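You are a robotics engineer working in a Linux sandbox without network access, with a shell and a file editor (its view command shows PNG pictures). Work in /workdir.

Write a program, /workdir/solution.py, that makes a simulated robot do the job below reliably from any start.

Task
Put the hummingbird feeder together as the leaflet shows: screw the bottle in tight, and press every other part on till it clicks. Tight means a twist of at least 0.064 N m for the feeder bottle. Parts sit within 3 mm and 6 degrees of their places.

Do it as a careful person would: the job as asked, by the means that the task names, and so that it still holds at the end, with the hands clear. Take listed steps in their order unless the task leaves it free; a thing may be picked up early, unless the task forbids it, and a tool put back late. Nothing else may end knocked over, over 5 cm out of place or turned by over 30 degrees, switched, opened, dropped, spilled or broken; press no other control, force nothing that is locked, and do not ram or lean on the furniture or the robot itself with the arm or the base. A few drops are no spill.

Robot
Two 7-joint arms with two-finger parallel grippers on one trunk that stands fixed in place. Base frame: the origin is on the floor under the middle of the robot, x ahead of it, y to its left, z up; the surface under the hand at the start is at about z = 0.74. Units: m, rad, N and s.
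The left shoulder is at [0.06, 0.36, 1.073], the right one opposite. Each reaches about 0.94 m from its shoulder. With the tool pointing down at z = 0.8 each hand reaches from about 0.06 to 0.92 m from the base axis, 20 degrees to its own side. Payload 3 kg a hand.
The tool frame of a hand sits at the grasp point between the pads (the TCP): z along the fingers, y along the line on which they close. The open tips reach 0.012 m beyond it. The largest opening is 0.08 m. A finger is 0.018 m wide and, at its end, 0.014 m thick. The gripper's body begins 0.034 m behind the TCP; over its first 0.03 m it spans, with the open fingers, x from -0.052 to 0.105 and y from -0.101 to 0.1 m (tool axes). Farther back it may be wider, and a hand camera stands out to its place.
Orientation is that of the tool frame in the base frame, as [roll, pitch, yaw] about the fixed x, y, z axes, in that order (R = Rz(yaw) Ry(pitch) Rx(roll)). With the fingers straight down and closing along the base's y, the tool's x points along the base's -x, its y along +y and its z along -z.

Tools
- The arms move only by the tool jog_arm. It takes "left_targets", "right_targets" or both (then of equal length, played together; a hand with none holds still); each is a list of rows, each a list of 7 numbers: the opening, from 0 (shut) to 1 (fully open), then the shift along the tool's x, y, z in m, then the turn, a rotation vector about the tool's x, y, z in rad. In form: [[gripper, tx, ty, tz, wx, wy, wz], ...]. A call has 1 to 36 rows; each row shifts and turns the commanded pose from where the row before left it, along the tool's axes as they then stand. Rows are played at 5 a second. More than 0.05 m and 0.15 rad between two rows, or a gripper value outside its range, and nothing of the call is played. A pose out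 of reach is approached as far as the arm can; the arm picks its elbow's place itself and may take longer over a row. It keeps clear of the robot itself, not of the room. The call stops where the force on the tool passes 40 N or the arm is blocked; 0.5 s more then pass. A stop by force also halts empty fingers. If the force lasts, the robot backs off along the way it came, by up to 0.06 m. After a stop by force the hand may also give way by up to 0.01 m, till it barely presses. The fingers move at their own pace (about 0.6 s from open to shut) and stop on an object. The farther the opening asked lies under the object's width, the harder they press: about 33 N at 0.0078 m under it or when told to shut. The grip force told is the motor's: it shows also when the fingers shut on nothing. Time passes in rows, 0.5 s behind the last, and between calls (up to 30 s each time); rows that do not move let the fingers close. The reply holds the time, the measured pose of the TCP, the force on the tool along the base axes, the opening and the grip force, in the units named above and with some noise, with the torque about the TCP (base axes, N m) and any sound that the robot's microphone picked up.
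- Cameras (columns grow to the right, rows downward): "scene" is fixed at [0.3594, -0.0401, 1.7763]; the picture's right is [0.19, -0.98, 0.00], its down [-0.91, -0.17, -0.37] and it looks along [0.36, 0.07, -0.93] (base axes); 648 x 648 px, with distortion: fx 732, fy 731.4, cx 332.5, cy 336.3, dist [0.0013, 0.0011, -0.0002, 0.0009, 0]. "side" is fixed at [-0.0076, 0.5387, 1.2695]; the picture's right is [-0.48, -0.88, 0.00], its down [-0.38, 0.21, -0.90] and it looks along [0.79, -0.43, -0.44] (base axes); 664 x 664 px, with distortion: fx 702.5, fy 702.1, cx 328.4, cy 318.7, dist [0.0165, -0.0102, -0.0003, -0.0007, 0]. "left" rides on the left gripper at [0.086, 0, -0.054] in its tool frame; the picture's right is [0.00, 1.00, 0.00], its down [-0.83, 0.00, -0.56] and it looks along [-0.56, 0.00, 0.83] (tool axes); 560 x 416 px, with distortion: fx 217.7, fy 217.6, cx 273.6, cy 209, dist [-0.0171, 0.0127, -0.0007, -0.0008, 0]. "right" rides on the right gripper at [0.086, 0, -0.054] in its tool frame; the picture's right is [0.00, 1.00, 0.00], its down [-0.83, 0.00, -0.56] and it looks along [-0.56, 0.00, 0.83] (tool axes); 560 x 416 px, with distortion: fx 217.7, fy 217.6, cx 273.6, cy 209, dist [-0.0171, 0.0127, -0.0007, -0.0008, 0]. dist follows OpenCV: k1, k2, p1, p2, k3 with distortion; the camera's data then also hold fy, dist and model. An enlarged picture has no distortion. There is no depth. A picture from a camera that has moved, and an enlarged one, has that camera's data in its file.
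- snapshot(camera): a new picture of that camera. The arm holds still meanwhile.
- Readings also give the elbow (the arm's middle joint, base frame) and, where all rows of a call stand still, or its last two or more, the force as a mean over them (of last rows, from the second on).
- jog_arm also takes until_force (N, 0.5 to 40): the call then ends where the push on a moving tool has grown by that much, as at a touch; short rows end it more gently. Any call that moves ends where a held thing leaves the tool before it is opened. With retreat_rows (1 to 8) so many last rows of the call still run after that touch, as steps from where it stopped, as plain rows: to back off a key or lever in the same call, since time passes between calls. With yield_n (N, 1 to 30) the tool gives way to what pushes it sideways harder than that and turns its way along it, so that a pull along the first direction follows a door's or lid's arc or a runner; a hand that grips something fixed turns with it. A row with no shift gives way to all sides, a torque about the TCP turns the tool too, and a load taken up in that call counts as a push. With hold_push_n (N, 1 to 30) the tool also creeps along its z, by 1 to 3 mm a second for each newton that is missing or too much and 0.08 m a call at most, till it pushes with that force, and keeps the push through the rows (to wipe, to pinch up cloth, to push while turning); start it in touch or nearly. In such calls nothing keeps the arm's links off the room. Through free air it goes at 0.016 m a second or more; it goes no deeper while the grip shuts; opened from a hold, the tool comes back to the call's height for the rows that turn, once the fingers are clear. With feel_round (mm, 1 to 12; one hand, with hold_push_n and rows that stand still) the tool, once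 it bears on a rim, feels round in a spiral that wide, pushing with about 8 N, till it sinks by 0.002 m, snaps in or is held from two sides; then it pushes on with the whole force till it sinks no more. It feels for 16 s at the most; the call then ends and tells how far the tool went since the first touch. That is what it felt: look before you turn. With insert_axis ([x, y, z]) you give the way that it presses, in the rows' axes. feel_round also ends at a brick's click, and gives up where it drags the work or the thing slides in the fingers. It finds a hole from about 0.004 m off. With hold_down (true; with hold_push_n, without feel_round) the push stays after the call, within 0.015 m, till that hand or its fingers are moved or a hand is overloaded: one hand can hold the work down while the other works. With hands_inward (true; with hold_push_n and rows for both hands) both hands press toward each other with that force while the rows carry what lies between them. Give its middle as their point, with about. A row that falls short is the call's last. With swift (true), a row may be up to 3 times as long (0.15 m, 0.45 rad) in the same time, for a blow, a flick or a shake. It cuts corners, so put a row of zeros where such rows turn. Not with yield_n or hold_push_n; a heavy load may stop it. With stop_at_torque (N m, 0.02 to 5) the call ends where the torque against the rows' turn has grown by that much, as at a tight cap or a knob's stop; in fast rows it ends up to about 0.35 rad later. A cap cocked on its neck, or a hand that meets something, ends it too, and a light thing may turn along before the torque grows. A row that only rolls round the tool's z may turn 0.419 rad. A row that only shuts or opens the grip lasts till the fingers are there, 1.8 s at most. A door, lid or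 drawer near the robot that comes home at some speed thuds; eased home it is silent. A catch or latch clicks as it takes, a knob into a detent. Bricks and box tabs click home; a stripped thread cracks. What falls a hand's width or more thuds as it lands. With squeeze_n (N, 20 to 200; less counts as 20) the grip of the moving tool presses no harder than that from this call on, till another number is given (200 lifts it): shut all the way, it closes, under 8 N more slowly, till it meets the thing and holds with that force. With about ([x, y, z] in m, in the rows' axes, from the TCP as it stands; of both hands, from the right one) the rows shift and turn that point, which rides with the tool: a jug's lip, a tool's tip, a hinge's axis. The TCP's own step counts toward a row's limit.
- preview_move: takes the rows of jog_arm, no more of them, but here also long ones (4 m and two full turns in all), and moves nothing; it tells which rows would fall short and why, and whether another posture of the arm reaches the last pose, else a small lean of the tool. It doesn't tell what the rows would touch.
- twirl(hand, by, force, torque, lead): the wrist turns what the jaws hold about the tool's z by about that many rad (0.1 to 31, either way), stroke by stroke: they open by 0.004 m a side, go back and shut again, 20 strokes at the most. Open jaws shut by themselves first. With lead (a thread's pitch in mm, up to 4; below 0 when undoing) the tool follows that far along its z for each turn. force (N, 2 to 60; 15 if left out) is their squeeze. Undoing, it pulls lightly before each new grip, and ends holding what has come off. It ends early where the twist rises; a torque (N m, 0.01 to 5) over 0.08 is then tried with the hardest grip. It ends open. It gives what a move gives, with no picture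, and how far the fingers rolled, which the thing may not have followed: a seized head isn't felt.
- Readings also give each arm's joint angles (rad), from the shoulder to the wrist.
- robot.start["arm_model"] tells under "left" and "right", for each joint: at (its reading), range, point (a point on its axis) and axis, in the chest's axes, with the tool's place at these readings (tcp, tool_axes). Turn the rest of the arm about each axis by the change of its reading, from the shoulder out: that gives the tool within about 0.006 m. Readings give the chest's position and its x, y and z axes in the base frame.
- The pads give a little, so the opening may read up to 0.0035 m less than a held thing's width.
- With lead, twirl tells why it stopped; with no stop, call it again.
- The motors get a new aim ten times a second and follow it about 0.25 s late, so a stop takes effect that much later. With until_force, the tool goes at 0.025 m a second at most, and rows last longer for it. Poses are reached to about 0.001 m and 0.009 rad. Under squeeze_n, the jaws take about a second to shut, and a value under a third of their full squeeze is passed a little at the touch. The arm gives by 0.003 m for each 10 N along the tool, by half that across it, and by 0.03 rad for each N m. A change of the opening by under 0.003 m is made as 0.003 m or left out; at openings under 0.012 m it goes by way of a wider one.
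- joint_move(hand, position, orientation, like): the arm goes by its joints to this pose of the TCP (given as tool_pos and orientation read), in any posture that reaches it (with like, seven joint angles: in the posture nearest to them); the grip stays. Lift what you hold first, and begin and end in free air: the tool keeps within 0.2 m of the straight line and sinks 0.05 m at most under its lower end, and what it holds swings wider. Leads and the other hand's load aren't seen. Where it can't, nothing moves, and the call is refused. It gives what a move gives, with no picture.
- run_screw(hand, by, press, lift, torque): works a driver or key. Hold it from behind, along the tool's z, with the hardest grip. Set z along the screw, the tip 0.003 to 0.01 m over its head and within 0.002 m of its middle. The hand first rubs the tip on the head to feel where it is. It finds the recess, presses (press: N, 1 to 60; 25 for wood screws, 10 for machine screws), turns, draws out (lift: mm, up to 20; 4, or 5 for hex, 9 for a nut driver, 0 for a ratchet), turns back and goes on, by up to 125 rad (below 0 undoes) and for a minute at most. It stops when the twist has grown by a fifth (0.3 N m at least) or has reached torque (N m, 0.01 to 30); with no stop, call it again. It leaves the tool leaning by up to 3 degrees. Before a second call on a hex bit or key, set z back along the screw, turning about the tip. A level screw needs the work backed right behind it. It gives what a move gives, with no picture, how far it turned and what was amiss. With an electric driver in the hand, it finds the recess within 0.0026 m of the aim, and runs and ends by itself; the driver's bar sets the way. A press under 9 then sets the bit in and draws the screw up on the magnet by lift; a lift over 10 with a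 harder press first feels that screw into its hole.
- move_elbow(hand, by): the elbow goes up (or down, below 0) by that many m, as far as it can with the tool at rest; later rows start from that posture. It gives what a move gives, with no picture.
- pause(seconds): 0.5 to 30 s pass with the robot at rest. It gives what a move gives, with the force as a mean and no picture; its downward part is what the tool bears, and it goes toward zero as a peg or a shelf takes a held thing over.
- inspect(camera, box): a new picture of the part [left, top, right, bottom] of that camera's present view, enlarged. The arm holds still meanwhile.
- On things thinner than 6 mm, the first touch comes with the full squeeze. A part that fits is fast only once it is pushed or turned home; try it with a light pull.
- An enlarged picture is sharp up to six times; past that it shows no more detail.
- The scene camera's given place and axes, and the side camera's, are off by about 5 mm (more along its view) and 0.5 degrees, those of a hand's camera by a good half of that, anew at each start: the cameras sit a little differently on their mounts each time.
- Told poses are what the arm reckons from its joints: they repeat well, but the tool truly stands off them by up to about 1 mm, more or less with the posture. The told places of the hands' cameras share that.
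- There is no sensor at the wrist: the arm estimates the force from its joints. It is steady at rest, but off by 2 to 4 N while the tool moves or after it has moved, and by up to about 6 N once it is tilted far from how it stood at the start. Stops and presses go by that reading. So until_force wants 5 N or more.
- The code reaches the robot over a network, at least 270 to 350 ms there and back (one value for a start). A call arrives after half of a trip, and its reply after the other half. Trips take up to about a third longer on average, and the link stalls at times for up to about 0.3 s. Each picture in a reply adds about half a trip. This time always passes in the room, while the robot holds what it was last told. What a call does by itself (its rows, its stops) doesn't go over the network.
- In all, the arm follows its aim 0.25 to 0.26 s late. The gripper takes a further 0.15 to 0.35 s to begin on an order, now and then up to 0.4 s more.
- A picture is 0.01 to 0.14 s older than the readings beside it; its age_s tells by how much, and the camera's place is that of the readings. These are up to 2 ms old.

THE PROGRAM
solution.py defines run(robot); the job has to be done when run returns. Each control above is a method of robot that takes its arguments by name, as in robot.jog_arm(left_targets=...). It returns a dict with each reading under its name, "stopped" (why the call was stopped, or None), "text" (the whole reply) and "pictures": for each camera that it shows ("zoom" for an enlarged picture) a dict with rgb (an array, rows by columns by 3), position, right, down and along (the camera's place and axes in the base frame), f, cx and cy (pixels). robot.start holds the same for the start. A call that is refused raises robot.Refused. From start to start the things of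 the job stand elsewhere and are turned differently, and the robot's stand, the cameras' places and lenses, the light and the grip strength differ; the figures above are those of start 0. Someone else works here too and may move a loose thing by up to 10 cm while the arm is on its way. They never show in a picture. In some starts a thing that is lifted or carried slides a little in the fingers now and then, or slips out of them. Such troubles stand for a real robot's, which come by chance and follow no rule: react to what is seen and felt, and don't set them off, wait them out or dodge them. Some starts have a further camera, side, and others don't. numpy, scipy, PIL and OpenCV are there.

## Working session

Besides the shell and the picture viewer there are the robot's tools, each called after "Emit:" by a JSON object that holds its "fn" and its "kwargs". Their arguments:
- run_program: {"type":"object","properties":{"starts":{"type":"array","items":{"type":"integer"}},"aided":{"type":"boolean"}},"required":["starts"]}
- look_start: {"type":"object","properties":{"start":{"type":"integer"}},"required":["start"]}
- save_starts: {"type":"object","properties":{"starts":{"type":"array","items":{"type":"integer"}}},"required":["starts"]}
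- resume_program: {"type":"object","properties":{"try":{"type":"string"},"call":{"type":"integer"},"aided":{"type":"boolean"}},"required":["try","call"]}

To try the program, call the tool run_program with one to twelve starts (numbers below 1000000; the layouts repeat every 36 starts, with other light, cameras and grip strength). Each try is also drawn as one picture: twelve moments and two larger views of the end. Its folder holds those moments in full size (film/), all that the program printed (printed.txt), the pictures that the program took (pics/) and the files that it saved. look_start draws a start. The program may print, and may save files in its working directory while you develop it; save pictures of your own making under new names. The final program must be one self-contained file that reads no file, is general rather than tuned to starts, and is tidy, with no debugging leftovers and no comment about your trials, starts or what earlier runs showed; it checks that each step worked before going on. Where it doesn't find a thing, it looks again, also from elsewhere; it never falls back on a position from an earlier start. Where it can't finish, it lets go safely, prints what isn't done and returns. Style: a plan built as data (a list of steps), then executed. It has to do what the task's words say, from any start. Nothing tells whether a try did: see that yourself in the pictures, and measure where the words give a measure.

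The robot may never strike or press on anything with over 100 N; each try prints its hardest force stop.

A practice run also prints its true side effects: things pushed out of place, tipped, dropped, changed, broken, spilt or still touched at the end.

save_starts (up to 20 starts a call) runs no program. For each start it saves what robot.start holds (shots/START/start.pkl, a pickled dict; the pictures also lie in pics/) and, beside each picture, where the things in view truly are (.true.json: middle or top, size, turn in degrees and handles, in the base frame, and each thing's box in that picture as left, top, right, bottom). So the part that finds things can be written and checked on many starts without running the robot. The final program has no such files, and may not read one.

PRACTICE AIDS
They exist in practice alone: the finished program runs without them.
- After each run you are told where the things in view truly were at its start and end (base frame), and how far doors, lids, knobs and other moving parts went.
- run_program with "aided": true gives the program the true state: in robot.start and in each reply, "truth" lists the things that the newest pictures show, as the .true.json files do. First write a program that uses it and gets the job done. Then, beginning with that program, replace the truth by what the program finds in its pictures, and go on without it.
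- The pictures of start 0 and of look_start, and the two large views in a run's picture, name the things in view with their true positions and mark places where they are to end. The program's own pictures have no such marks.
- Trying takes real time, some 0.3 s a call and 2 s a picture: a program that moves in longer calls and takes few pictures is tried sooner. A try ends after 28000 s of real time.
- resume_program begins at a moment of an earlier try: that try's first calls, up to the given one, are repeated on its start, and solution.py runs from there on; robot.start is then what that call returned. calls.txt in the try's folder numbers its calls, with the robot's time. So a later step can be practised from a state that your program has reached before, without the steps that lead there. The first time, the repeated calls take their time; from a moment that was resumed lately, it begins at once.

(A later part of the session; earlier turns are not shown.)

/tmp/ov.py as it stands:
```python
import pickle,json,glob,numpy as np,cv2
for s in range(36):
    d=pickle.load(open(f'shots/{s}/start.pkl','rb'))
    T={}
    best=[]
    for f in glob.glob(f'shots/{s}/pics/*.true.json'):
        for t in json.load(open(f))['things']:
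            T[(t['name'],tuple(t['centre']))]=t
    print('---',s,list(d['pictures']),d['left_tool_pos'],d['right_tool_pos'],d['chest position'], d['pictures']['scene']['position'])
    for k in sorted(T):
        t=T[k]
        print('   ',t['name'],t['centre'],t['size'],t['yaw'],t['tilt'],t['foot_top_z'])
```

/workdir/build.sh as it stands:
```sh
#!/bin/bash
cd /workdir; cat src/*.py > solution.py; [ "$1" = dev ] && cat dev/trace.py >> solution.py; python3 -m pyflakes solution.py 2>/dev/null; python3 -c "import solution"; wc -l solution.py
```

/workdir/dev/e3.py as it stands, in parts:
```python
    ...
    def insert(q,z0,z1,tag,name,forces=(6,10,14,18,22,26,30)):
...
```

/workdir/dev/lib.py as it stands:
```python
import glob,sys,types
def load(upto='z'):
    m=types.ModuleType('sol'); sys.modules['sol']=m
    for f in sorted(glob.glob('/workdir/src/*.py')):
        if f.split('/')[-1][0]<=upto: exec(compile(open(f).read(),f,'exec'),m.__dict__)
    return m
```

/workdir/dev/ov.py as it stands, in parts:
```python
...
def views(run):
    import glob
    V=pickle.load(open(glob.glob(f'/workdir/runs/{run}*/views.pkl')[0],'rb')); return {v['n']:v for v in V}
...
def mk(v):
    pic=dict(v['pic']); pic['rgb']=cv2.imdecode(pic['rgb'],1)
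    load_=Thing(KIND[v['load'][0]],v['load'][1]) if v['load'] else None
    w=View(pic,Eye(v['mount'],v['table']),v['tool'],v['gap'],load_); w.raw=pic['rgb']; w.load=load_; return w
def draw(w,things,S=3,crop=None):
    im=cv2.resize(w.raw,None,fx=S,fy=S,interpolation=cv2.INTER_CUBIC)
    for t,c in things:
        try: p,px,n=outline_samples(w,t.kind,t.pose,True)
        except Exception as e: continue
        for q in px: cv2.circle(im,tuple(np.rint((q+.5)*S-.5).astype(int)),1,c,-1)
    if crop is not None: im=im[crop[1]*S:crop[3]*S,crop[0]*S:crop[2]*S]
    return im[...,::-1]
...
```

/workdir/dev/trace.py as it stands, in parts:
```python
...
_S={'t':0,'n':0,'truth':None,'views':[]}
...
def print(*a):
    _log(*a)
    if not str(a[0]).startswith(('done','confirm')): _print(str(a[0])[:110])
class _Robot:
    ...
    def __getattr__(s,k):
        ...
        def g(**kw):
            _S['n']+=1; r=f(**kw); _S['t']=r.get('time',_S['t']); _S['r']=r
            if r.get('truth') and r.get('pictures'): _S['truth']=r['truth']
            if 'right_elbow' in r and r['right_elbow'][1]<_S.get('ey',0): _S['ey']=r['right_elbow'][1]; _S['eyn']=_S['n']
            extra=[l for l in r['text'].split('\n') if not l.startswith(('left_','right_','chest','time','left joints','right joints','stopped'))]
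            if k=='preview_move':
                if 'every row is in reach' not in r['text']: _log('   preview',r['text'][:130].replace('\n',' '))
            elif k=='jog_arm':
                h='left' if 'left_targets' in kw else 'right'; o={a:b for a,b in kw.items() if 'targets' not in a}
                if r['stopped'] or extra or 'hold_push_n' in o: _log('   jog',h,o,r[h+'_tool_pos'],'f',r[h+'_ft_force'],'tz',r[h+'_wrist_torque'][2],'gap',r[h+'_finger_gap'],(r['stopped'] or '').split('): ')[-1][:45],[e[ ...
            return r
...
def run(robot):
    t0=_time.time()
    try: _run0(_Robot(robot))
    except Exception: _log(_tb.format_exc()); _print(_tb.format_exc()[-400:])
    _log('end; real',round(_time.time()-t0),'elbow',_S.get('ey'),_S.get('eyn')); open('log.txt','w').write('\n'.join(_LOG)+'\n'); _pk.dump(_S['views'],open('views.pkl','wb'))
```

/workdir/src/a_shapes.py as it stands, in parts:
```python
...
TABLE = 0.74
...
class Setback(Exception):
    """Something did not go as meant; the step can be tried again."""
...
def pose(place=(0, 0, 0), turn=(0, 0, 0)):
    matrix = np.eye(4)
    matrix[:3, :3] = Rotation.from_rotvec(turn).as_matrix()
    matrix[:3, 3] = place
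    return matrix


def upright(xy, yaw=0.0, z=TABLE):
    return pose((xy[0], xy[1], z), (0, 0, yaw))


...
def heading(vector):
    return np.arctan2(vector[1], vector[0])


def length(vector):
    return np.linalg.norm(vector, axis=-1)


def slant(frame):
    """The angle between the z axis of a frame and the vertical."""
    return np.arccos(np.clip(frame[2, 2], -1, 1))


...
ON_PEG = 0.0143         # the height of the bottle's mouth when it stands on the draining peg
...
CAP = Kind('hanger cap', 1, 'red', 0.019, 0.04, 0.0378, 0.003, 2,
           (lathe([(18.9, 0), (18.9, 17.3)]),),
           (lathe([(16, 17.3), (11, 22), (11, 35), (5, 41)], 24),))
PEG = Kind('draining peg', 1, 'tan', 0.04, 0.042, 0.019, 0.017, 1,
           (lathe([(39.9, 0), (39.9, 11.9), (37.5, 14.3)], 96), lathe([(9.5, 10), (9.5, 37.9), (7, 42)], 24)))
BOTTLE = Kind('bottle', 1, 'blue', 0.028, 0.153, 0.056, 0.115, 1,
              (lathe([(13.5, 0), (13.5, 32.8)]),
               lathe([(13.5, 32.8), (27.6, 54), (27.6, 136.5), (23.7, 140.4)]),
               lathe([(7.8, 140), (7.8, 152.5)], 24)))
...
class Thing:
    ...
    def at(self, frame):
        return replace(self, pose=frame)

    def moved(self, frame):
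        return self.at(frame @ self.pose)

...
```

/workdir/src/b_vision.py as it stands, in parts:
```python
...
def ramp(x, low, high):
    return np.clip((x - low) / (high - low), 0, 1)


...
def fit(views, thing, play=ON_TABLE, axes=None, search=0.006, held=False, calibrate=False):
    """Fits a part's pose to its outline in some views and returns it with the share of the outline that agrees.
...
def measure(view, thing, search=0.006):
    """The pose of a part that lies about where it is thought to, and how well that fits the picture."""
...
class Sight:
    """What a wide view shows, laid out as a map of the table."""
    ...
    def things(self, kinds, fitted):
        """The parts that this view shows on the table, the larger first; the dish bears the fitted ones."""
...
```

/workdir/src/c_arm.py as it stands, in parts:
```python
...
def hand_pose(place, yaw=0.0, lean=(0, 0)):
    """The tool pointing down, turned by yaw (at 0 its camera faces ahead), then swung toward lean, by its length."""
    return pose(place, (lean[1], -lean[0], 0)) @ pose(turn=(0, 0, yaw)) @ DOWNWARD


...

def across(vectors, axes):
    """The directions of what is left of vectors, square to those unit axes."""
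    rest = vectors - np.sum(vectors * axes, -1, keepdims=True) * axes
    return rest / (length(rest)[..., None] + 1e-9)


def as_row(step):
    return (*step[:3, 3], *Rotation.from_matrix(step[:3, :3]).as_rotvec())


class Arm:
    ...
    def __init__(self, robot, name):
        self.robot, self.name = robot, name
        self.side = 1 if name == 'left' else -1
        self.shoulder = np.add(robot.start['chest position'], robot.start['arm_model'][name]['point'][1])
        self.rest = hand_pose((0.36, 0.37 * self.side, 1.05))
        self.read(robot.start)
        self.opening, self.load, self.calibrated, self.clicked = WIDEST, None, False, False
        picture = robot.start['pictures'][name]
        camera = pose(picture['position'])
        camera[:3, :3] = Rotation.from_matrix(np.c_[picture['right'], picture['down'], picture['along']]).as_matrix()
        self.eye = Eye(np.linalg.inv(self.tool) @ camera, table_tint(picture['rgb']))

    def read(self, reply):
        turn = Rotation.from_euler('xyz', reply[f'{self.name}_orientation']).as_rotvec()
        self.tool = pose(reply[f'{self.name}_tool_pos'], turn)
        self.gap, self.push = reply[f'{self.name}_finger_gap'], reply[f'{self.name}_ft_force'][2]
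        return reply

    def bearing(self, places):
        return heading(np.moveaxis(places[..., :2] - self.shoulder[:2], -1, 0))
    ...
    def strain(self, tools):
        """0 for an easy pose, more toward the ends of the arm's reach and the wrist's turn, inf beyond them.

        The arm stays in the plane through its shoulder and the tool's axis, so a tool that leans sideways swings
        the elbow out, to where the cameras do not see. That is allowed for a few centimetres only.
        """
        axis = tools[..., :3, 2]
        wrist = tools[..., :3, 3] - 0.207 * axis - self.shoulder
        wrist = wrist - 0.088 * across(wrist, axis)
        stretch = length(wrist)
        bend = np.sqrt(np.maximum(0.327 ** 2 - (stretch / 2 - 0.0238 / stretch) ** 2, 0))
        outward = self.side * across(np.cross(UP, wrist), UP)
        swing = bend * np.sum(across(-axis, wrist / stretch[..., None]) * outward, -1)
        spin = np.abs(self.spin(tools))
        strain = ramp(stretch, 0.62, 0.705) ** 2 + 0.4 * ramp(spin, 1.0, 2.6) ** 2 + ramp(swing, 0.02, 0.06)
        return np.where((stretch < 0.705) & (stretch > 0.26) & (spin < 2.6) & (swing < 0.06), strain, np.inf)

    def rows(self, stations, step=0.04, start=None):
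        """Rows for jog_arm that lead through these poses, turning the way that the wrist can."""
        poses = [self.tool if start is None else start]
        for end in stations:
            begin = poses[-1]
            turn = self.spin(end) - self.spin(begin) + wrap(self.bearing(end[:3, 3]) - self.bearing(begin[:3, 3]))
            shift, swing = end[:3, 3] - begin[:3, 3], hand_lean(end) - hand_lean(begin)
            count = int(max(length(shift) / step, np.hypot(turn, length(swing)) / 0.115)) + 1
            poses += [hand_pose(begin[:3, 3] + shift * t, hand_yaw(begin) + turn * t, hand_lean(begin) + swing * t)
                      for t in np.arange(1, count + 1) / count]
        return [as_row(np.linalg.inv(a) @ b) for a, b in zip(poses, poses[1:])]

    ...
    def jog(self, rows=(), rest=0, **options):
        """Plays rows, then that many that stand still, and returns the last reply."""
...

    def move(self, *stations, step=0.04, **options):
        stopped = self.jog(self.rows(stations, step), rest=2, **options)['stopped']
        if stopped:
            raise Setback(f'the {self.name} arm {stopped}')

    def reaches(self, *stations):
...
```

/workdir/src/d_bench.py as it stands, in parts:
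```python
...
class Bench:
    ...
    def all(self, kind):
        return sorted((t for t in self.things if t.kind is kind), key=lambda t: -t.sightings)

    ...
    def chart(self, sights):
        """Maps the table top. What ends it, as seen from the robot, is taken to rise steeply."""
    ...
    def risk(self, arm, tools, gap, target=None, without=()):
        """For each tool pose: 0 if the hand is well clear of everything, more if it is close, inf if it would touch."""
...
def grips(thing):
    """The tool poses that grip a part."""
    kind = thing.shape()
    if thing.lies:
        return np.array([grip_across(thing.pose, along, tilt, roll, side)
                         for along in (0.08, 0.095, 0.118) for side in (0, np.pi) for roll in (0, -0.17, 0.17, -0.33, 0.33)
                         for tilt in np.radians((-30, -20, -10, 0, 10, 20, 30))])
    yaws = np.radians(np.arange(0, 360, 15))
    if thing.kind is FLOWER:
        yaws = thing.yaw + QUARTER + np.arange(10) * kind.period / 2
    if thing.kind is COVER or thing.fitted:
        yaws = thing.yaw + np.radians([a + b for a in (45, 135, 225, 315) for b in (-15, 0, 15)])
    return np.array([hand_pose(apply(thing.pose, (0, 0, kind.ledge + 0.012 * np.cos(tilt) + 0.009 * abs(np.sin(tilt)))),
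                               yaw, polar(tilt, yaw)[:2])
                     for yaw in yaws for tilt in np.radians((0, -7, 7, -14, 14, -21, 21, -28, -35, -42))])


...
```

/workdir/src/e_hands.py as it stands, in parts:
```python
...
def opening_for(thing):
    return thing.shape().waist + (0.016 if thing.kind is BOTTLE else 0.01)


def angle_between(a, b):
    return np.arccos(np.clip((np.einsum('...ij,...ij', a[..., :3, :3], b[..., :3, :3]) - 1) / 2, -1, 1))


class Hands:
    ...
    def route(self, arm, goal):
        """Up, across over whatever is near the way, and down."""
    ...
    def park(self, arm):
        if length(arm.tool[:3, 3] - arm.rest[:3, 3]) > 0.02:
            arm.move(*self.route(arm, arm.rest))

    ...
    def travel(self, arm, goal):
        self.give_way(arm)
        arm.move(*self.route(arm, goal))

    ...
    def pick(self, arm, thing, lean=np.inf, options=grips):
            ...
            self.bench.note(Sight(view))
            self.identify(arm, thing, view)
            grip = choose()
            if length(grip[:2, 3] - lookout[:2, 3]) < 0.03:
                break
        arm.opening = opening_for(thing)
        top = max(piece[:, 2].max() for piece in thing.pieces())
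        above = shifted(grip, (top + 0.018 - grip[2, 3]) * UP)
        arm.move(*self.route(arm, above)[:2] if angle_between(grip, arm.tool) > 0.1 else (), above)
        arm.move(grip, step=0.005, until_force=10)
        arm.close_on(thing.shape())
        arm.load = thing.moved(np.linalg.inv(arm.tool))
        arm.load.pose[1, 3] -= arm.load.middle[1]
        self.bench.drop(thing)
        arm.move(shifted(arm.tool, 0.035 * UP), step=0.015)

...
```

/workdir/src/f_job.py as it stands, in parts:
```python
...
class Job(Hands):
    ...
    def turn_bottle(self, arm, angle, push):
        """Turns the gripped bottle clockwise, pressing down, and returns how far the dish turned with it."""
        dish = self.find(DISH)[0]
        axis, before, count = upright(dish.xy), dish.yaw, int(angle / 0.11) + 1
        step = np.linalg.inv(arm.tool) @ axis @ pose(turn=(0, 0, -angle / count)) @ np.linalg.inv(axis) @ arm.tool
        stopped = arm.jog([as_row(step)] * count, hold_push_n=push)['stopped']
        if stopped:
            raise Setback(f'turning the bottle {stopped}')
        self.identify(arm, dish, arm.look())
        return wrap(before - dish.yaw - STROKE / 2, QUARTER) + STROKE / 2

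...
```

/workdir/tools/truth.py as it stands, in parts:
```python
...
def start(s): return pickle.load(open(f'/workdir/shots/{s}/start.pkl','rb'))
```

```bash
cd /workdir && python3 - <<'E'
import sys; sys.path.insert(0,'tools'); from sub import sub
s=open('src/c_arm.py').read()
a=s.index('        """0 for an easy pose'); b=s.index('    def rows(')
s=s[:a]+'''        """0 for an easy pose, more toward the ends of the arm's reach and the wrist's turn, inf beyond them."""
        axis = tools[..., :3, 2]
        wrist = tools[..., :3, 3] - 0.207 * axis - self.shoulder
        along = np.sum(wrist * axis, -1)
        stretch = np.hypot(length(wrist - along[..., None] * axis) - 0.088, along)
        spin = np.abs(self.spin(tools))
        strain = ramp(stretch, 0.62, 0.705) ** 2 + 0.4 * ramp(spin, 1.0, 2.6) ** 2
        strain += ramp(self.outward(-axis, tools), 0.1, 0.5)
        return np.where((stretch < 0.705) & (stretch > 0.26) & (spin < 2.6), strain, np.inf)

    def outward(self, vectors, tools):
        """The part of these vectors that points sideways, away from the trunk, from the arm's upright plane."""
        angle = self.bearing(tools[..., :3, 3] - 0.207 * tools[..., :3, 2])
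        return self.side * (vectors[..., 1] * np.cos(angle) - vectors[..., 0] * np.sin(angle))

'''+s[b:]
a=s.index('def across('); b=s.index('def as_row(')
s=s[:a]+s[b:]
open('src/c_arm.py','w').write(s)
sub('src/c_arm.py',
("hand_pose((0.36, 0.37 * self.side, 1.05))","hand_pose((0.5, 0.38 * self.side, 1.08))"),
("""        return reply

    def bearing""","""        self.elbow = np.array(reply[f'{self.name}_elbow'])
        return reply

    def bearing"""),
("""    def move(self, *stations, step=0.04, **options):
        stopped = self.jog(self.rows(stations, step), rest=2, **options)['stopped']
        if stopped:
            raise Setback(f'the {self.name} arm {stopped}')
""",'''    def play(self, rows, rest=2, **options):
        stopped = self.jog(rows, rest, **options)['stopped']
        if stopped:
            raise Setback(f'the {self.name} arm {stopped}')

    def move(self, *stations, step=0.04, **options):
        self.play(self.rows(stations, step), **options)

    def glide(self, *stations):
        """Moves through free air, a stretch at a time. The elbow drifts sideways on the way and is raised again."""
        rows = self.rows(stations)
        leaning = min(slant(self.tool), slant(stations[-1])) < np.pi - 0.3
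        for stretch in np.array_split(rows, -(-len(rows) // (4 if leaning else 14))):
            self.play(stretch, rest=0)
            swing = self.outward(self.elbow - self.shoulder, self.tool)
            if swing > 0.03 or swing < -0.03 and not leaning:
                self.read(self.robot.move_elbow(hand=self.name, by=0.15))
'''),
("    def rows(self, stations, step=0.04, start=None):","    def rows(self, stations, step=0.04):"),
("poses = [self.tool if start is None else start]","poses = [self.tool]"))
sub('src/e_hands.py',
("            arm.move(*self.route(arm, arm.rest))","            arm.glide(*self.route(arm, arm.rest))"),
("        arm.move(*self.route(arm, goal))","        arm.glide(*self.route(arm, goal))"),
("""        arm.move(*self.route(arm, above)[:2] if angle_between(grip, arm.tool) > 0.1 else (), above)
""","""        if angle_between(grip, arm.tool) > 0.1:
            arm.glide(*self.route(arm, above)[:2])
        arm.move(above)
"""))
sub('src/f_job.py',
("""        stopped = arm.jog([as_row(step)] * count, hold_push_n=push)['stopped']
        if stopped:
            raise Setback(f'turning the bottle {stopped}')
""","""        arm.play([as_row(step)] * count, rest=0, hold_push_n=push)
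"""))
sub('dev/trace.py',
("            extra=[","""            if k in ('jog_arm','move_elbow'):
                h=kw.get('hand') or ('left' if 'left_targets' in kw else 'right'); _ARM.append(f"{_S['n']} {k[:4]} {h[0]} {np.round(r[h+'_tool_pos'],3)} e {np.round(r[h+'_elbow'],2)} q {np.round(r[h+'_joint angles'],2)}")
            extra=["""),
("_LOG=[]","_LOG=[]; _ARM=[]"),
("open('log.txt','w')","open('arm.txt','w').write('\\n'.join(_ARM)); open('log.txt','w')"),
("""if not l.startswith(('left_',""","""if not l.startswith(('stops so far','left_',"""))
E
cat > dev/t_reach.py <<'E'
import sys,types; sys.path.insert(0,'/workdir/dev')
from ov import *
np.set_printoptions(precision=2,suppress=True,linewidth=200)
run=sys.argv[1]; st=int(run.split('start')[1])%36
V=views(run); R=types.SimpleNamespace(start=pickle.load(open(f'/workdir/shots/{st}/start.pkl','rb')))
job=Job(R); job.bench.chart([Sight(mk(v)) for v in list(V.values())[:6]])
b=job.bench; b.things=[t for t in b.things if t.kind in (BOTTLE,CAP,PEG)]
t=b.all(BOTTLE)[0]; arm=job.arms[1]; g=grips(t); print(t.xy,np.degrees(heading(-t.pose[:,2])))
s=arm.strain(g); r=b.risk(arm,g,opening_for(t),t)
print('strain ok',np.isfinite(s).sum(),'risk ok',np.isfinite(r).sum(),'both',np.isfinite(s+r).sum())
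print(s.reshape(3,2,5,7)[:,1]); print(r.reshape(3,2,5,7)[:,1])
E
python3 dev/t_reach.py 019_start0
```

```text
[ 0.88 -0.23] -131.26759842364635
strain ok 17 risk ok 44 both 0
[[[1.27 1.31  inf  inf  inf  inf  inf]
  [1.91  inf  inf  inf  inf  inf  inf]
  [0.75 0.64  inf  inf  inf  inf  inf]
  [ inf  inf  inf  inf  inf  inf  inf]
  [0.34 0.42 0.69  inf  inf  inf  inf]]

 [[1.48  inf  inf  inf  inf  inf  inf]
  [ inf  inf  inf  inf  inf  inf  inf]
  [0.91 0.86  inf  inf  inf  inf  inf]
  [ inf  inf  inf  inf  inf  inf  inf]
  [0.47 0.61 0.94  inf  inf  inf  inf]]

 [[ inf  inf  inf  inf  inf  inf  inf]
  [ inf  inf  inf  inf  inf  inf  inf]
  [1.24  inf  inf  inf  inf  inf  inf]
  [ inf  inf  inf  inf  inf  inf  inf]
  [0.75 0.98  inf  inf  inf  inf  inf]]]
[[[ inf  inf 1.05 0.   1.05  inf  inf]
  [ inf  inf  inf 0.45  inf  inf  inf]
  [ inf  inf  inf 0.45  inf  inf  inf]
  [ inf  inf  inf 1.05  inf  inf  inf]
  [ inf  inf  inf  inf  inf  inf  inf]]

 [[ inf  inf 1.05 0.   1.05  inf  inf]
  [ inf  inf  inf 0.45  inf  inf  inf]
  [ inf  inf  inf 0.45  inf  inf  inf]
  [ inf  inf  inf 1.05  inf  inf  inf]
  [ inf  inf  inf  inf  inf  inf  inf]]

 [[ inf  inf 1.05 0.   0.45 1.05  inf]
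  [ inf  inf  inf 0.45 1.05  inf  inf]
  [ inf  inf  inf 0.45 1.05  inf  inf]
  [ inf  inf  inf 1.05  inf  inf  inf]
  [ inf  inf  inf 1.05  inf  inf  inf]]]
```

View /workdir/runs/019_start0/map.png

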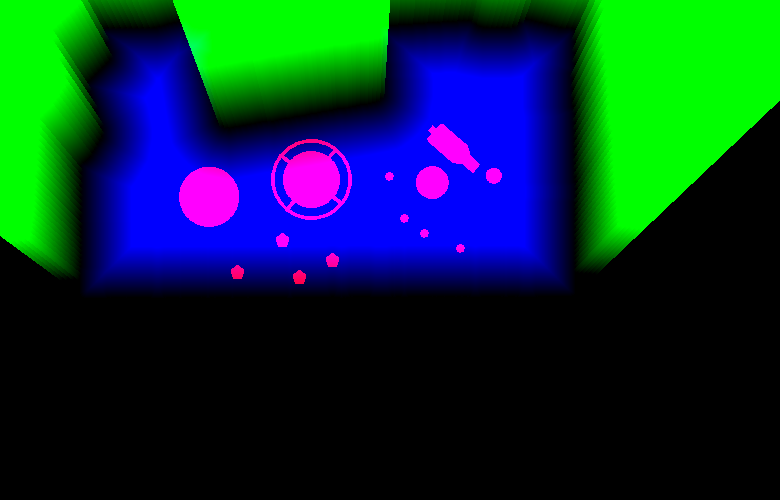

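```bash
cd /workdir && sed -i 's/for along in (0.08, 0.095, 0.118) for side in (0, np.pi) for roll in/for along in (0.064, 0.09, 0.118) for side in (0, np.pi) for roll in/' src/d_bench.py && python3 dev/t_reach.py 019_start0 | head -2; cat tools/truth.py | head -30; python3 -c "
import json;print(json.load(open('/workdir/shots/0/pics/000_scene.true.json')))" | head -c 900
```

```text
[ 0.88 -0.23] -131.26759842364635
strain ok 19 risk ok 48 both 1
import pickle,json,glob,numpy as np
def truth(s):
    T={}
    for f in glob.glob(f'/workdir/shots/{s}/pics/*.true.json'):
        for t in json.load(open(f))['things']:
            T[(t['name'],tuple(t['centre']))]=t
    return list(T.values())
def start(s): return pickle.load(open(f'/workdir/shots/{s}/start.pkl','rb'))
{'time_s': 0.0, 'things': [{'name': 'nectar dish', 'centre': [0.801, 0.121, 0.761], 'size': [0.203, 0.203, 0.042], 'yaw': -84.0, 'tilt': 0, 'foot_top_z': [0.74, 0.782], 'box': [218, 238, 349, 357]}, {'name': 'feeder cover', 'centre': [0.757, 0.376, 0.752], 'size': [0.148, 0.148, 0.025], 'yaw': 157.0, 'tilt': 0, 'foot_top_z': [0.74, 0.765], 'box': [66, 249, 164, 340]}, {'name': 'feeder flower', 'centre': [0.569, 0.306, 0.749], 'size': [0.032, 0.03, 0.018], 'yaw': -42.0, 'tilt': 0, 'foot_top_z': [0.74, 0.758], 'box': [111, 407, 135, 431]}, {'name': 'bee guard', 'centre': [0.707, -0.115, 0.748], 'size': [0.018, 0.017, 0.016], 'yaw': 33.0, 'tilt': 0, 'foot_top_z': [0.74, 0.756], 'box': [421, 376, 434, 390]}, {'name': 'feeder flower', 'centre': [0.599, 0.068, 0.749], 'size': [0.032, 0.03, 0.018], 'yaw': 163.0, 'tilt': 0, 'foot_top_z': [0.74, 0.758], 'box': [278, 418, 301, 441]}, {'name': 'bee
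```

```bash
cd /workdir && for s in 3 4 5 6 8; do echo == $s; grep -B13 "done: press the hanger" runs/019_start$s/log.txt | grep -v heldfit | cut -c1-170 | sed "s/jog right//;s/the force on the tool changed by as much as w//"; done; grep -c "pop" runs/019*/log.txt
```

```text
== 3
[658s #344]   in hand: shift [0.1 0.1 0. ] turn [-0.1  0.3  0. ] err=[0.3 1.1] z=[0.949, 0.989] tilt=0
[658s #344]   saw dish [ 0.6637 -0.0275] yaw 30.0 0.93 err=[0.7 0.5] z=[0.74, 0.782] tilt=0
[662s #346]   touch from [ 0.1 -0.5 14.8]
[665s #347]     {'until_force': 6} [0.6637, -0.0287, 0.9255] f [0.9, -0.4, 0.7] tz -0.06 gap 0.037  
[665s #347]   touched at [ 0.2 -0.5  3. ]
[667s #348]     {'hold_push_n': 10} [0.6639, -0.0282, 0.9254] f [-0.7, -1.3, 9.7] tz -0.07 gap 0.037  
[669s #349]     {'hold_push_n': 18} [0.6639, -0.028, 0.9251] f [-1.5, -3.0, 18.6] tz -0.05 gap 0.037  
[671s #350]     {'hold_push_n': 25} [0.6642, -0.0273, 0.9235] f [-4.6, -3.6, 23.6] tz -0.06 gap 0.037  
[673s #351]     {'hold_push_n': 30} [0.6641, -0.0276, 0.9217] f [-5.7, -4.9, 29.0] tz 0.03 gap 0.037  ['heard: snap']
[676s #352]     {} [0.6649, -0.0269, 0.9214] f [0.1, -0.8, 0.4] tz -0.02 gap 0.0489  ['heard: pop']
[678s #354]   saw dish [ 0.6651 -0.027 ] yaw 30.1 0.93 err=[0.1 1. ] z=[0.74, 0.782] tilt=0
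[678s #354] confirm hanger cap 0.93 [0.0004 0.0003 0.0018] -3.8
[678s #354] done: press the hanger cap on
== 4
[745s #385]   in hand: shift [ 0.  -0.  -0.5] turn [-0.1 -0.2 -0. ] err=[-0.1  1. ] z=[0.95, 0.99] tilt=0
[745s #385]   saw dish [ 0.642  -0.0691] yaw 27.9 0.87 err=[-0.   0.9] z=[0.74, 0.782] tilt=0
[749s #387]   touch from [ 0.9 -0.4 14.8]
[752s #388]     {'until_force': 6} [0.6422, -0.0694, 0.9252] f [-0.1, 1.4, 1.3] tz 0.05 gap 0.0367  
[752s #388]   touched at [ 0.5 -0.4  3.4]
[754s #389]     {'hold_push_n': 10} [0.6424, -0.069, 0.9251] f [-2.0, 0.3, 9.2] tz 0.04 gap 0.0367  
[756s #390]     {'hold_push_n': 18} [0.6424, -0.0686, 0.9251] f [-4.2, -2.0, 17.5] tz 0.05 gap 0.0367  
[758s #391]     {'hold_push_n': 25} [0.6424, -0.0684, 0.9249] f [-5.1, -2.8, 23.3] tz 0.02 gap 0.0367  
[760s #392]     {'hold_push_n': 30} [0.6422, -0.0688, 0.9234] f [-7.2, -5.4, 28.9] tz 0.07 gap 0.0367  ['heard: snap']
[764s #395]   saw dish [ 0.6428 -0.069 ] yaw 28.1 0.87 err=[-0.2  1. ] z=[0.74, 0.782] tilt=0
[764s #395] confirm hanger cap 0.84 [-0.0003  0.0006  0.0012] -0.3
[764s #395] done: press the hanger cap on
== 5
[649s #350]   in hand: shift [ 1.7 -0.4 -1.7] turn [ 0. -1.  0.] err=[1.1 0.3] z=[0.947, 0.988] tilt=0
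[649s #350]   saw dish [ 0.6073 -0.4457] yaw -6.7 0.9 err=[0.3 0.3] z=[0.74, 0.782] tilt=0
[654s #352]   touch from [-0.2 -0.1 15.1]
[656s #353]     {'until_force': 6} [0.6071, -0.4439, 0.9261] f [-0.8, -0.8, 0.4] tz 0.09 gap 0.037  
[656s #353]   touched at [0.8 0.  5.2]
[658s #354]     {'hold_push_n': 10} [0.6075, -0.4442, 0.9258] f [-2.1, 0.2, 9.7] tz 0.04 gap 0.037  
[660s #355]     {'hold_push_n': 18} [0.6075, -0.4442, 0.9255] f [-5.3, 1.1, 17.3] tz 0.03 gap 0.037  
[662s #356]     {'hold_push_n': 25} [0.6074, -0.4441, 0.9247] f [-8.9, 0.3, 24.4] tz 0.02 gap 0.037  ['heard: snap']
[666s #359]   saw dish [ 0.6082 -0.4462] yaw -6.9 0.91 err=[ 0.2 -0.2] z=[0.74, 0.782] tilt=0
[666s #359] confirm hanger cap 0.76 [-0.0004  0.0016  0.0002] -1.4
[666s #359] done: press the hanger cap on
== 6
[693s #352]   in hand: shift [ 0.9  0.2 -1. ] turn [ 0.  -0.5 -0. ] err=[0.1 0.4] z=[0.95, 0.99] tilt=0
[693s #352]   saw dish [ 0.6542 -0.046 ] yaw 28.6 0.96 err=[1.2 0. ] z=[0.74, 0.782] tilt=0
[697s #354]   touch from [ 0.2 -0.2 15.4]
[699s #355]     {'until_force': 6} [0.6548, -0.0455, 0.9317] f [0.1, 1.4, -1.8] tz 0.2 gap 0.0369  
[699s #355]   touched at [-0.1  0.4  9.8]
[701s #356]     {'hold_push_n': 10} [0.655, -0.0457, 0.9256] f [-2.0, -1.0, 9.6] tz 0.14 gap 0.0367  
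[703s #357]     {'hold_push_n': 18} [0.6551, -0.0457, 0.9251] f [-2.6, -1.0, 16.7] tz 0.15 gap 0.0367  
[706s #358]     {'hold_push_n': 25} [0.6553, -0.0462, 0.9241] f [-6.8, -4.7, 25.1] tz 0.14 gap 0.0367  ['heard: snap']
[710s #361]   saw dish [ 0.6556 -0.0456] yaw 29.1 0.98 err=[0.6 0.4] z=[0.74, 0.782] tilt=0
[710s #361] confirm hanger cap 1.0 [ 0.0009 -0.0002  0.0005] 2.3
[710s #361] done: press the hanger cap on
== 8
[692s #353]   in hand: shift [ 0.7 -0.   1.3] turn [-0.   6.4 -0. ] err=[1.3 1.3] z=[0.949, 0.989] tilt=0
[692s #353]   saw dish [ 0.6804 -0.0201] yaw 43.9 0.97 err=[-0.6  0.9] z=[0.74, 0.782] tilt=0
[696s #355]   touch from [-0.2 -0.  14.2]
[699s #356]     {'until_force': 6} [0.6796, -0.0207, 0.9267] f [0.2, -2.2, 2.4] tz 0.07 gap 0.0366  
[699s #356]   touched at [ 0.2 -0.   2.7]
[701s #357]     {'hold_push_n': 10} [0.6801, -0.0203, 0.9253] f [-0.2, -2.8, 9.1] tz -0.03 gap 0.0366  
[703s #358]     {'hold_push_n': 18} [0.6809, -0.0202, 0.9243] f [-5.5, -5.1, 17.9] tz 0.02 gap 0.0366  ['heard: snap']
[708s #361]   saw dish [ 0.6808 -0.0203] yaw 43.8 0.97 err=[-0.2  0.7] z=[0.74, 0.782] tilt=0
[708s #361] confirm hanger cap 1.0 [ 0.0004 -0.0004  0.0005] -8.4
[708s #361] done: press the hanger cap on
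runs/019_start0/log.txt:0
runs/019_start2/log.txt:0
runs/019_start3/log.txt:1
runs/019_start4/log.txt:0
runs/019_start5/log.txt:0
runs/019_start6/log.txt:0
runs/019_start7/log.txt:0
runs/019_start8/log.txt:0
```

```bash
cd /workdir && grep -v "heldfit\|hold_push\|touch from" runs/019_start7/log.txt | sed -n '/done: press bee guard 1/,/done: stand the/p' | cut -c1-200| sed "s/jog right//;s/the force on the tool changed by as much as w//"; grep -v "heldfit" runs/019_start8/log.txt | grep -B7 "setback" | cut -c1-200
```

```text
[420s #219] done: press bee guard 1 on
[420s #219]  pick right bee guard [ 0.66 -0.17]
[430s #223]   saw bee guard [ 0.6606 -0.1692] yaw -29.6 1.0 err=[-0.4 -0.2] z=[0.74, 0.756] tilt=0
[430s #223] setback (press bee guard 2 on): no way to grip the bee guard
[433s #224]  search []
[433s #224]   RECOVER []
[433s #224]  pick right bee guard [ 0.5925 -0.3775]
[441s #227]   saw bee guard [ 0.5939 -0.379 ] yaw -17.7 0.98 err=[-0.1 -0. ] z=[0.74, 0.756] tilt=0
[450s #232]   holds 0.017 at [ 0.26    0.0131 13.899 ] lean 0 spin 0.56
[455s #235]   in hand: shift [ 0.4  0.3 -0.9] turn [-0.  0.  0.] err=[-0.4  0.1] z=[0.817, 0.833] tilt=0
[455s #235]   saw dish [0.629  0.0112] yaw -7.1 0.87 err=[-0.   0.2] z=[0.74, 0.782] tilt=0
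[461s #238]     {'until_force': 6} [0.6355, 0.0616, 0.7939] f [0.8, 0.9, -0.6] tz 0.18 gap 0.017  
[461s #238]   touched at [-0.1 -0.3  2.4]
[470s #243]   saw dish [0.6306 0.0127] yaw -7.9 0.88 err=[-0.4 -0.3] z=[0.74, 0.782] tilt=0
[470s #243] confirm bee guard 0.92 [ 0.0001  0.0005 -0.0006] 1.4
[470s #243] done: press bee guard 2 on
[470s #243]  pick right bottle [ 0.6287 -0.1179]
[474s #246]  search []
[474s #246] setback (press bee guard 3 on): the bottle is not where it was
[477s #247]  search []
[477s #247]   RECOVER []
[477s #247]  pick right bee guard [ 0.6606 -0.1692]
[484s #250]   saw bee guard [ 0.6606 -0.1695] yaw -30.3 1.0 err=[-0.4 -0.5] z=[0.74, 0.756] tilt=0
[493s #255]   holds 0.0164 at [-0.2575 -0.0034 13.6989] lean 0 spin -2.14
[504s #259]   in hand: shift [-0.2  0.   0.2] turn [-0.1 -0.1 -0. ] err=[-0.9  0. ] z=[0.815, 0.832] tilt=0
[504s #259]   saw dish [0.6308 0.0127] yaw -8.2 0.93 err=[-0.2 -0.3] z=[0.74, 0.782] tilt=0
[510s #262]     {'until_force': 6} [0.5812, 0.0204, 0.7937] f [0.7, -0.9, 2.1] tz 0.03 gap 0.0164  
[510s #262]   touched at [0.  0.3 1.3]
[518s #267]   saw dish [0.6312 0.0137] yaw -8.2 0.92 err=[ 0.2 -0.3] z=[0.74, 0.782] tilt=0
[518s #267] confirm bee guard 0.98 [-0.0003 -0.0005 -0.0001] 3.4
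[518s #267] done: press bee guard 3 on
[518s #267]  pick right bee guard [ 0.595  -0.2625]
[524s #270]   saw bee guard [ 0.597  -0.2649] yaw 1.0 0.65 err=[ 1.  -0.9] z=[0.74, 0.756] tilt=0
[524s #270] setback (press bee guard 4 on): no way to grip the bee guard
[528s #271]  search []
[528s #271]   RECOVER []
[528s #271]  pick right bottle [ 0.6234 -0.3009]
[533s #274]   saw bottle [ 0.623  -0.3014] yaw -153.9 0.92 err=[-0.  -0.4] z=[0.74, 0.796] tilt=90
[543s #279]   holds 0.0549 at [79.7314 -0.5093  3.941 ] lean 0 spin -0.44
[550s #282]     {'until_force': 6} [0.6826, -0.3272, 0.772] f [1.3, -0.7, -0.7] tz 0.03 gap 0.0549  
[550s #282]   touched at [ 1.   0.  -0.1]
[554s #284]  put bottle [ 0.68 -0.33]
[554s #284]  pick right bee guard [ 0.597  -0.2649]
[558s #287]   saw bee guard [ 0.5966 -0.2639] yaw -0.3 1.0 err=[0.6 0.1] z=[0.74, 0.756] tilt=0
[567s #292]   holds 0.017 at [-0.2382 -0.0131 14.1994] lean 0 spin -1.23
[574s #295]     {'until_force': 6} [0.5797, -0.2699, 0.7538] f [1.2, -0.7, -0.4] tz 0.12 gap 0.017  
[574s #295]   touched at [-0.1  0.  -0.4]
[578s #297]  put bee guard [ 0.58 -0.27]
[578s #297]  pick right bee guard [ 0.58 -0.27]
[580s #300]   saw bee guard [ 0.5801 -0.2696] yaw -0.4 1.0 err=[0.1 0.4] z=[0.74, 0.756] tilt=0
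[589s #305]   holds 0.017 at [ 0.204   0.0296 13.9035] lean 0 spin -1.22
[593s #308]   in hand: shift [-0.5  0.4  0.1] turn [ 0.1 -0.1  0. ] err=[-0.2  0.1] z=[0.816, 0.832] tilt=0
[593s #308]   saw dish [0.6307 0.0132] yaw -8.4 0.98 err=[-0.3 -0.8] z=[0.74, 0.782] tilt=0
[600s #311]     {'until_force': 6} [0.6234, -0.0364, 0.794] f [1.3, -0.4, 1.2] tz 0.04 gap 0.017  
[600s #311]   touched at [0.1 0.8 1.5]
[608s #316]   saw dish [0.631  0.0133] yaw -8.5 0.97 err=[-0.   0.3] z=[0.74, 0.782] tilt=0
[608s #316] confirm bee guard 1.0 [0.0007 0.0008 0.0005] -0.8
[608s #316] done: press bee guard 4 on
[608s #316] done: lay the hanger cap ready
[611s #319]   saw draining peg [ 0.7722 -0.1285] yaw -0.0 0.99 err=[0.2 0.5] z=[0.74, 0.782] tilt=0
[611s #319]  pick right bottle [ 0.68 -0.33]
[616s #322]   saw bottle [ 0.6863 -0.3321] yaw -119.6 0.94 err=[0.3 0.9] z=[0.735, 0.8] tilt=90
[626s #327]   holds 0.0542 at [109.4663   0.1969  44.2337] lean 20 spin 0.17
[632s #330]   in hand: shift [ 1.  -0.1  5.6] turn [ 0.1 -1.3 -0.3] err=[-1.6  0.3] z=[0.798, 0.955] tilt=4
[637s #333]     {'until_force': 6} [0.7667, -0.1274, 0.9069] f [1.5, -0.7, -0.6] tz 0.18 gap 0.0542  
[637s #333]   touched at [ 0.5 -0.  31.6]
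[637s #333] setback (stand the bottle on the draining peg): the bottle did not slide over the draining peg
[650s #337]     {'until_force': 6} [0.6582, -0.2112, 0.7761] f [1.5, -1.0, -0.4] tz 0.09 gap 0.0542  
[650s #337]   touched at [0.  0.  2.1]
[654s #339]  put bottle [ 0.68 -0.25]
[654s #339]  search []
[654s #339]   RECOVER []
[658s #342]   saw draining peg [ 0.7716 -0.1283] yaw -0.0 0.95 err=[-0.4  0.7] z=[0.74, 0.782] tilt=0
[658s #342]  pick right bottle [ 0.68 -0.25]
[663s #345]   saw bottle [ 0.682 -0.253] yaw -60.2 0.91 err=[-1. -0.] z=[0.735, 0.801] tilt=90
[673s #350]     {} [0.6617, -0.2159, 0.8097] f [1.9, -0.2, -1.7] tz 0.04 gap 0.0 the held thing left the tool; the commanded p 
[673s #350] setback (stand the bottle on the draining peg): the bottle slipped out of the fingers
[677s #352]  search ['bottle']
[682s #355]   RECOVER []
[686s #358]   saw draining peg [ 0.7722 -0.1286] yaw -0.0 1.0 err=[0.2 0.4] z=[0.74, 0.782] tilt=0
[686s #358]  pick right bottle [ 0.6804 -0.2489]
[693s #361]   saw bottle [ 0.6809 -0.2489] yaw -59.5 0.91 err=[-0.1  1.1] z=[0.735, 0.8] tilt=90
[703s #366]   holds 0.0542 at [108.5711   0.018   44.6534] lean 20 spin 1.08
[710s #369]   in hand: shift [ 0.9 -0.6 -1.6] turn [ 0.2  1.  -0.6] err=[-0.7  0.4] z=[0.804, 0.957] tilt=0
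[718s #372]     {'until_force': 6} [0.7677, -0.1274, 0.872] f [1.8, 2.7, 0.9] tz -0.12 gap 0.0542  
[718s #372]   touched at [0.4 0.7 0.2]
[722s #374] done: stand the bottle on the draining peg
[510s #266]   touch from [ 0. -0. 32.]
[514s #267]    jog right {'until_force': 6} [0.7682, -0.1756, 0.8729] f [-2.1, -1.2, 0.5] tz 0.44 gap 0.0551 the force on the tool changed by as much as w 
[514s #267]   touched at [ 0.7  1.  -0. ]
[518s #269] done: stand the bottle on the draining peg
[518s #269]  pick right bottle [ 0.7722 -0.1777]
[522s #272]   saw bottle [ 0.7854 -0.1758] yaw 0.0 0.69 err=[11.4  1.2] z=[0.754, 0.907] tilt=0
[529s #275]    jog right {'until_force': 10} [0.7863, -0.1755, 0.8729] f [-0.2, -2.3, 0.5] tz 0.02 gap 0.0719 the force on the tool changed by as much as w 
[529s #275] setback (set the bottle into the dish): the right arm stopped in row 11 (right hand): the force on the tool changed by as much as was asked; the commanded pose now lies on the row's line, 
```

```bash
cd /workdir && cat > /tmp/a.py <<'E'
import sys; sys.path.insert(0,'/workdir/dev')
from ov import *
ims=[]
V=views('019_start7')
for n in (223,227,246):
    w=mk(V[n]); T=Sight(w).things([BOTTLE],[]); print(n,[(t.xy,t.lies,measure(w,t)[1]) for t in T])
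    if T: ims.append(draw(w,[(t,(255,0,255)) for t in T],1))
w=mk(V[330]); ims.append(draw(w,[(w.load.moved(w.tool),(255,0,255))],1))
w=mk(V[369]); ims.append(draw(w,[(w.load.moved(w.tool),(255,0,255))],1))
V=views('019_start8'); w=mk(V[272]); b=Thing(BOTTLE,upright((0.7722,-0.1777),0,TABLE+ON_PEG)); f,s=measure(w,b); print(b.at(f).xy,s)
ims.append(draw(w,[(b,(255,0,255)),(b.at(upright((0.7854,-0.1758),0,TABLE+ON_PEG)),(255,255,0))],1))
while len(ims)%2: ims.append(ims[0]*0)
cv2.imwrite('/tmp/ov.png',np.vstack([np.hstack(ims[i:i+2]) for i in range(0,len(ims),2)]))
E
python3 /tmp/a.py
```

```text
223 [(array([ 0.62868815, -0.11793192]), np.False_, np.float64(0.7035714285714286))]
227 [(array([ 0.62411322, -0.29831047]), np.True_, np.float64(0.6893203883495146))]
246 []
[ 0.77387576 -0.1766453 ] 0.8319327731092437
```

View /tmp/ov.png

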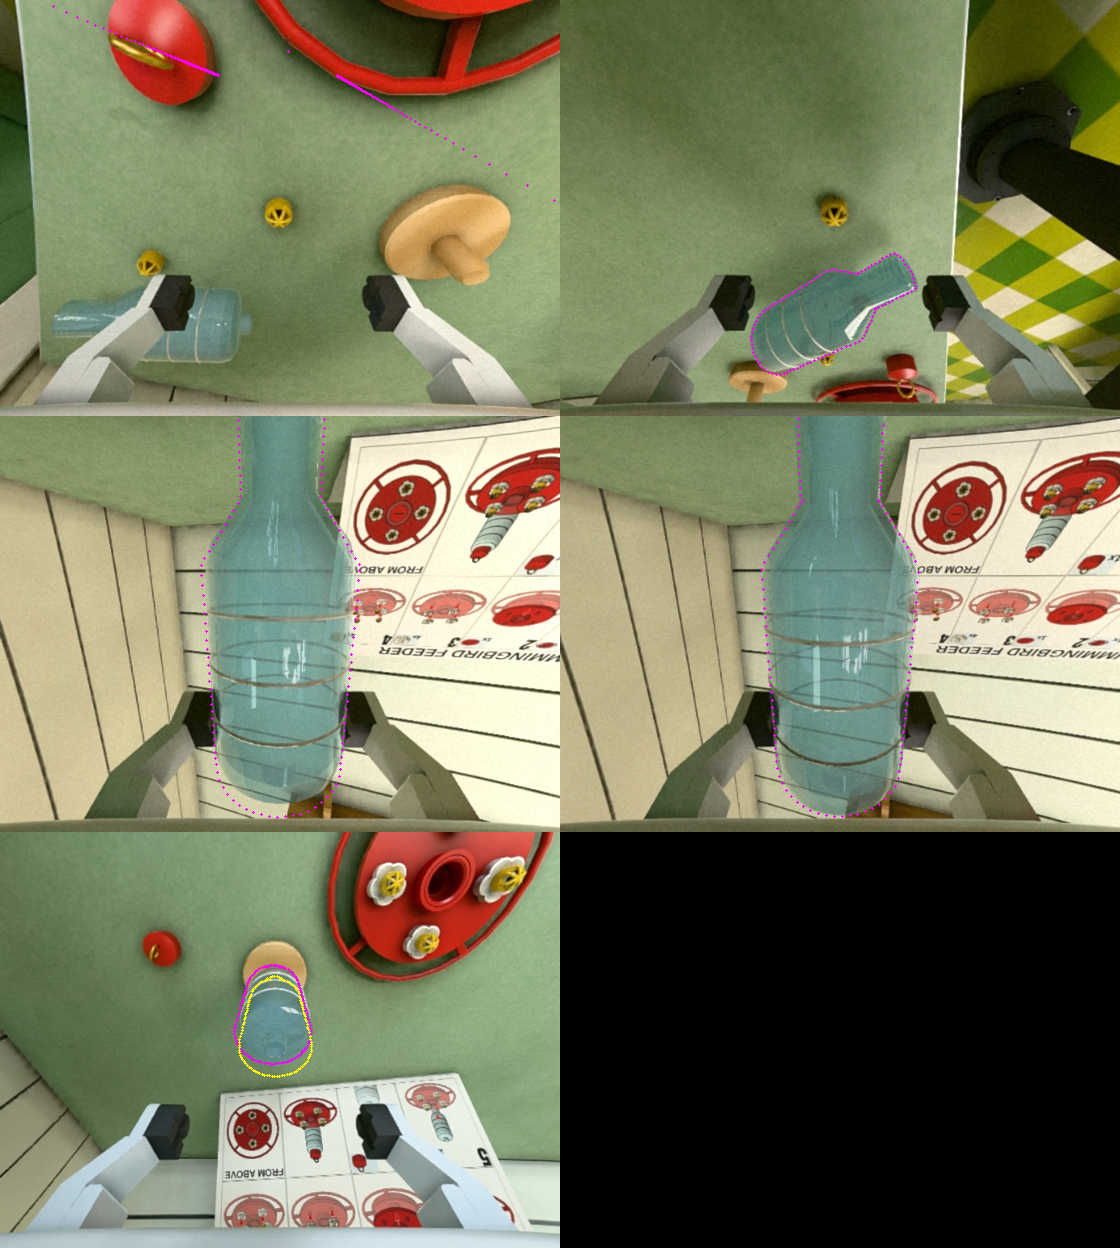

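```bash
cd /workdir && cat > /tmp/a.py <<'E'
import sys,glob; sys.path.insert(0,'/workdir/dev')
from ov import *
np.set_printoptions(precision=1,suppress=True,linewidth=200)
for run in sorted(glob.glob('/workdir/runs/019*')):
  V=views(run.split('/')[-1])
  for n,v in V.items():
    if v['load'] and v['load'][0]=='bottle':
        w=mk(v); t=[t for t in v['truth'] if 'bottle' in t['name']]
        if not t: continue
        t=t[0]; out=[]
        for play,search in (((0.001, 0.0005, 0.001, 0.005, 0.015, 0.1),0.004),((0.002, 0.0005, 0.003, 0.005, 0.08, 0.15),0.004),((0.006, 0.0005, 0.006, 0.01, 0.15, 0.02),0.008)):
            f,s=fit([w],w.load.moved(w.tool),play,w.tool[:3,:3],search,held=True); b=w.load.at(f)
            out.append(f"{s:.2f} tilt {np.degrees(slant(f)):.1f} e {(b.middle-t['centre'])*1e3}")
        print(run[-6:],n,'true tilt',t['tilt'],'prior',(w.load.moved(w.tool).middle-t['centre'])*1e3,' | '.join(out))
E
python3 /tmp/a.py
```

```text
start2 258 true tilt 3 prior [ 2.8 -0.4  0.8] 0.67 tilt 2.9 e [0.8 0.5 0.5] | 0.64 tilt 4.2 e [0.6 0.5 1. ] | 0.65 tilt 4.1 e [0.6 0.4 1.1]
start2 275 true tilt 0 prior [ 0.3 -0.2  0.6] 0.78 tilt 0.2 e [ 0.5 -0.3  0.5] | 0.78 tilt 0.2 e [ 0.4 -0.3  0.5] | 0.76 tilt 0.2 e [ 0.5 -0.3  0.5]
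start3 262 true tilt 2 prior [ 1.7 -0.7 -0.3] 0.68 tilt 2.7 e [-0.1 -0.4  0.3] | 0.68 tilt 3.2 e [-0.3 -0.4  0.6] | 0.68 tilt 3.1 e [-0.3 -0.3  0.5]
start3 278 true tilt 0 prior [0.7 0.7 1.1] 0.69 tilt 0.1 e [0.1 0.3 0.5] | 0.69 tilt 0.1 e [-0.2  0.3  0.4] | 0.64 tilt 0.7 e [-0.7  0.3  0.3]
start4 303 true tilt 0 prior [-0.1 -0.1  1.7] 0.82 tilt 1.2 e [0.1 0.3 1.1] | 0.84 tilt 1.5 e [0.  0.3 1.2] | 0.78 tilt 1.1 e [-0.   0.4  0.9]
start4 319 true tilt 1 prior [-2.4  0.7  0.4] 0.68 tilt 0.6 e [-0.2  0.8  1. ] | 0.70 tilt 0.4 e [0.  0.9 1.1] | 0.70 tilt 0.5 e [0.1 0.9 1.2]
start5 267 true tilt 0 prior [0.  1.  0.4] 0.52 tilt 1.0 e [-0.3  1.7  0.3] | 0.47 tilt 2.2 e [ 0.7  0.8 -1.1] | 0.49 tilt 2.9 e [ 0.9  0.5 -1.4]
start5 284 true tilt 0 prior [-0.9  1.   0.1] 0.56 tilt 0.7 e [0.3 0.6 1.1] | 0.55 tilt 0.8 e [0.3 0.6 1.1] | 0.55 tilt 1.0 e [-0.1  0.5  1. ]
start6 270 true tilt 0 prior [ 0.2 -1.   1.8] 0.76 tilt 0.7 e [ 1.2 -1.2  1.6] | 0.78 tilt 1.0 e [ 1.1 -1.1  1.7] | 0.80 tilt 1.3 e [ 1.4 -0.9  2. ]
start6 286 true tilt 0 prior [0.9 0.4 1.1] 0.65 tilt 0.5 e [0.2 0.1 1.6] | 0.66 tilt 0.6 e [0.2 0.2 1.6] | 0.66 tilt 0.6 e [0.2 0.1 1.6]
start7 330 true tilt 4 prior [-4.7  0.7  4. ] 0.74 tilt 1.0 e [-1.6  0.3  1.1] | 0.77 tilt 1.9 e [-1.3  0.1  0.6] | 0.77 tilt 1.9 e [-1.3  0.2  0.6]
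start7 369 true tilt 0 prior [-0.3  0.1  0.3] 0.72 tilt 1.3 e [-0.7  0.4 -0. ] | 0.73 tilt 1.4 e [-0.7  0.4  0.1] | 0.71 tilt 1.8 e [-0.9  0.5  0.3]
start7 385 true tilt 0 prior [ 0.3  0.2 -0.4] 0.60 tilt 0.1 e [ 0.2 -0.1 -0.1] | 0.61 tilt 0.2 e [ 0.1 -0.1 -0.1] | 0.62 tilt 0.8 e [ 0.2 -0.1  1.7]
start8 264 true tilt 1 prior [0.2 0.7 0.4] 0.77 tilt 0.9 e [-0.1  0.4  0.1] | 0.77 tilt 1.0 e [-0.2  0.5  0.2] | 0.75 tilt 1.0 e [-0.2  0.5  0.2]
start8 287 true tilt 0 prior [-1.6  0.9  0.5] 0.61 tilt 0.7 e [-0.2  0.9  0.7] | 0.62 tilt 0.7 e [-0.1  0.9  0.7] | 0.59 tilt 0.4 e [0.1 1.  0.5]
```

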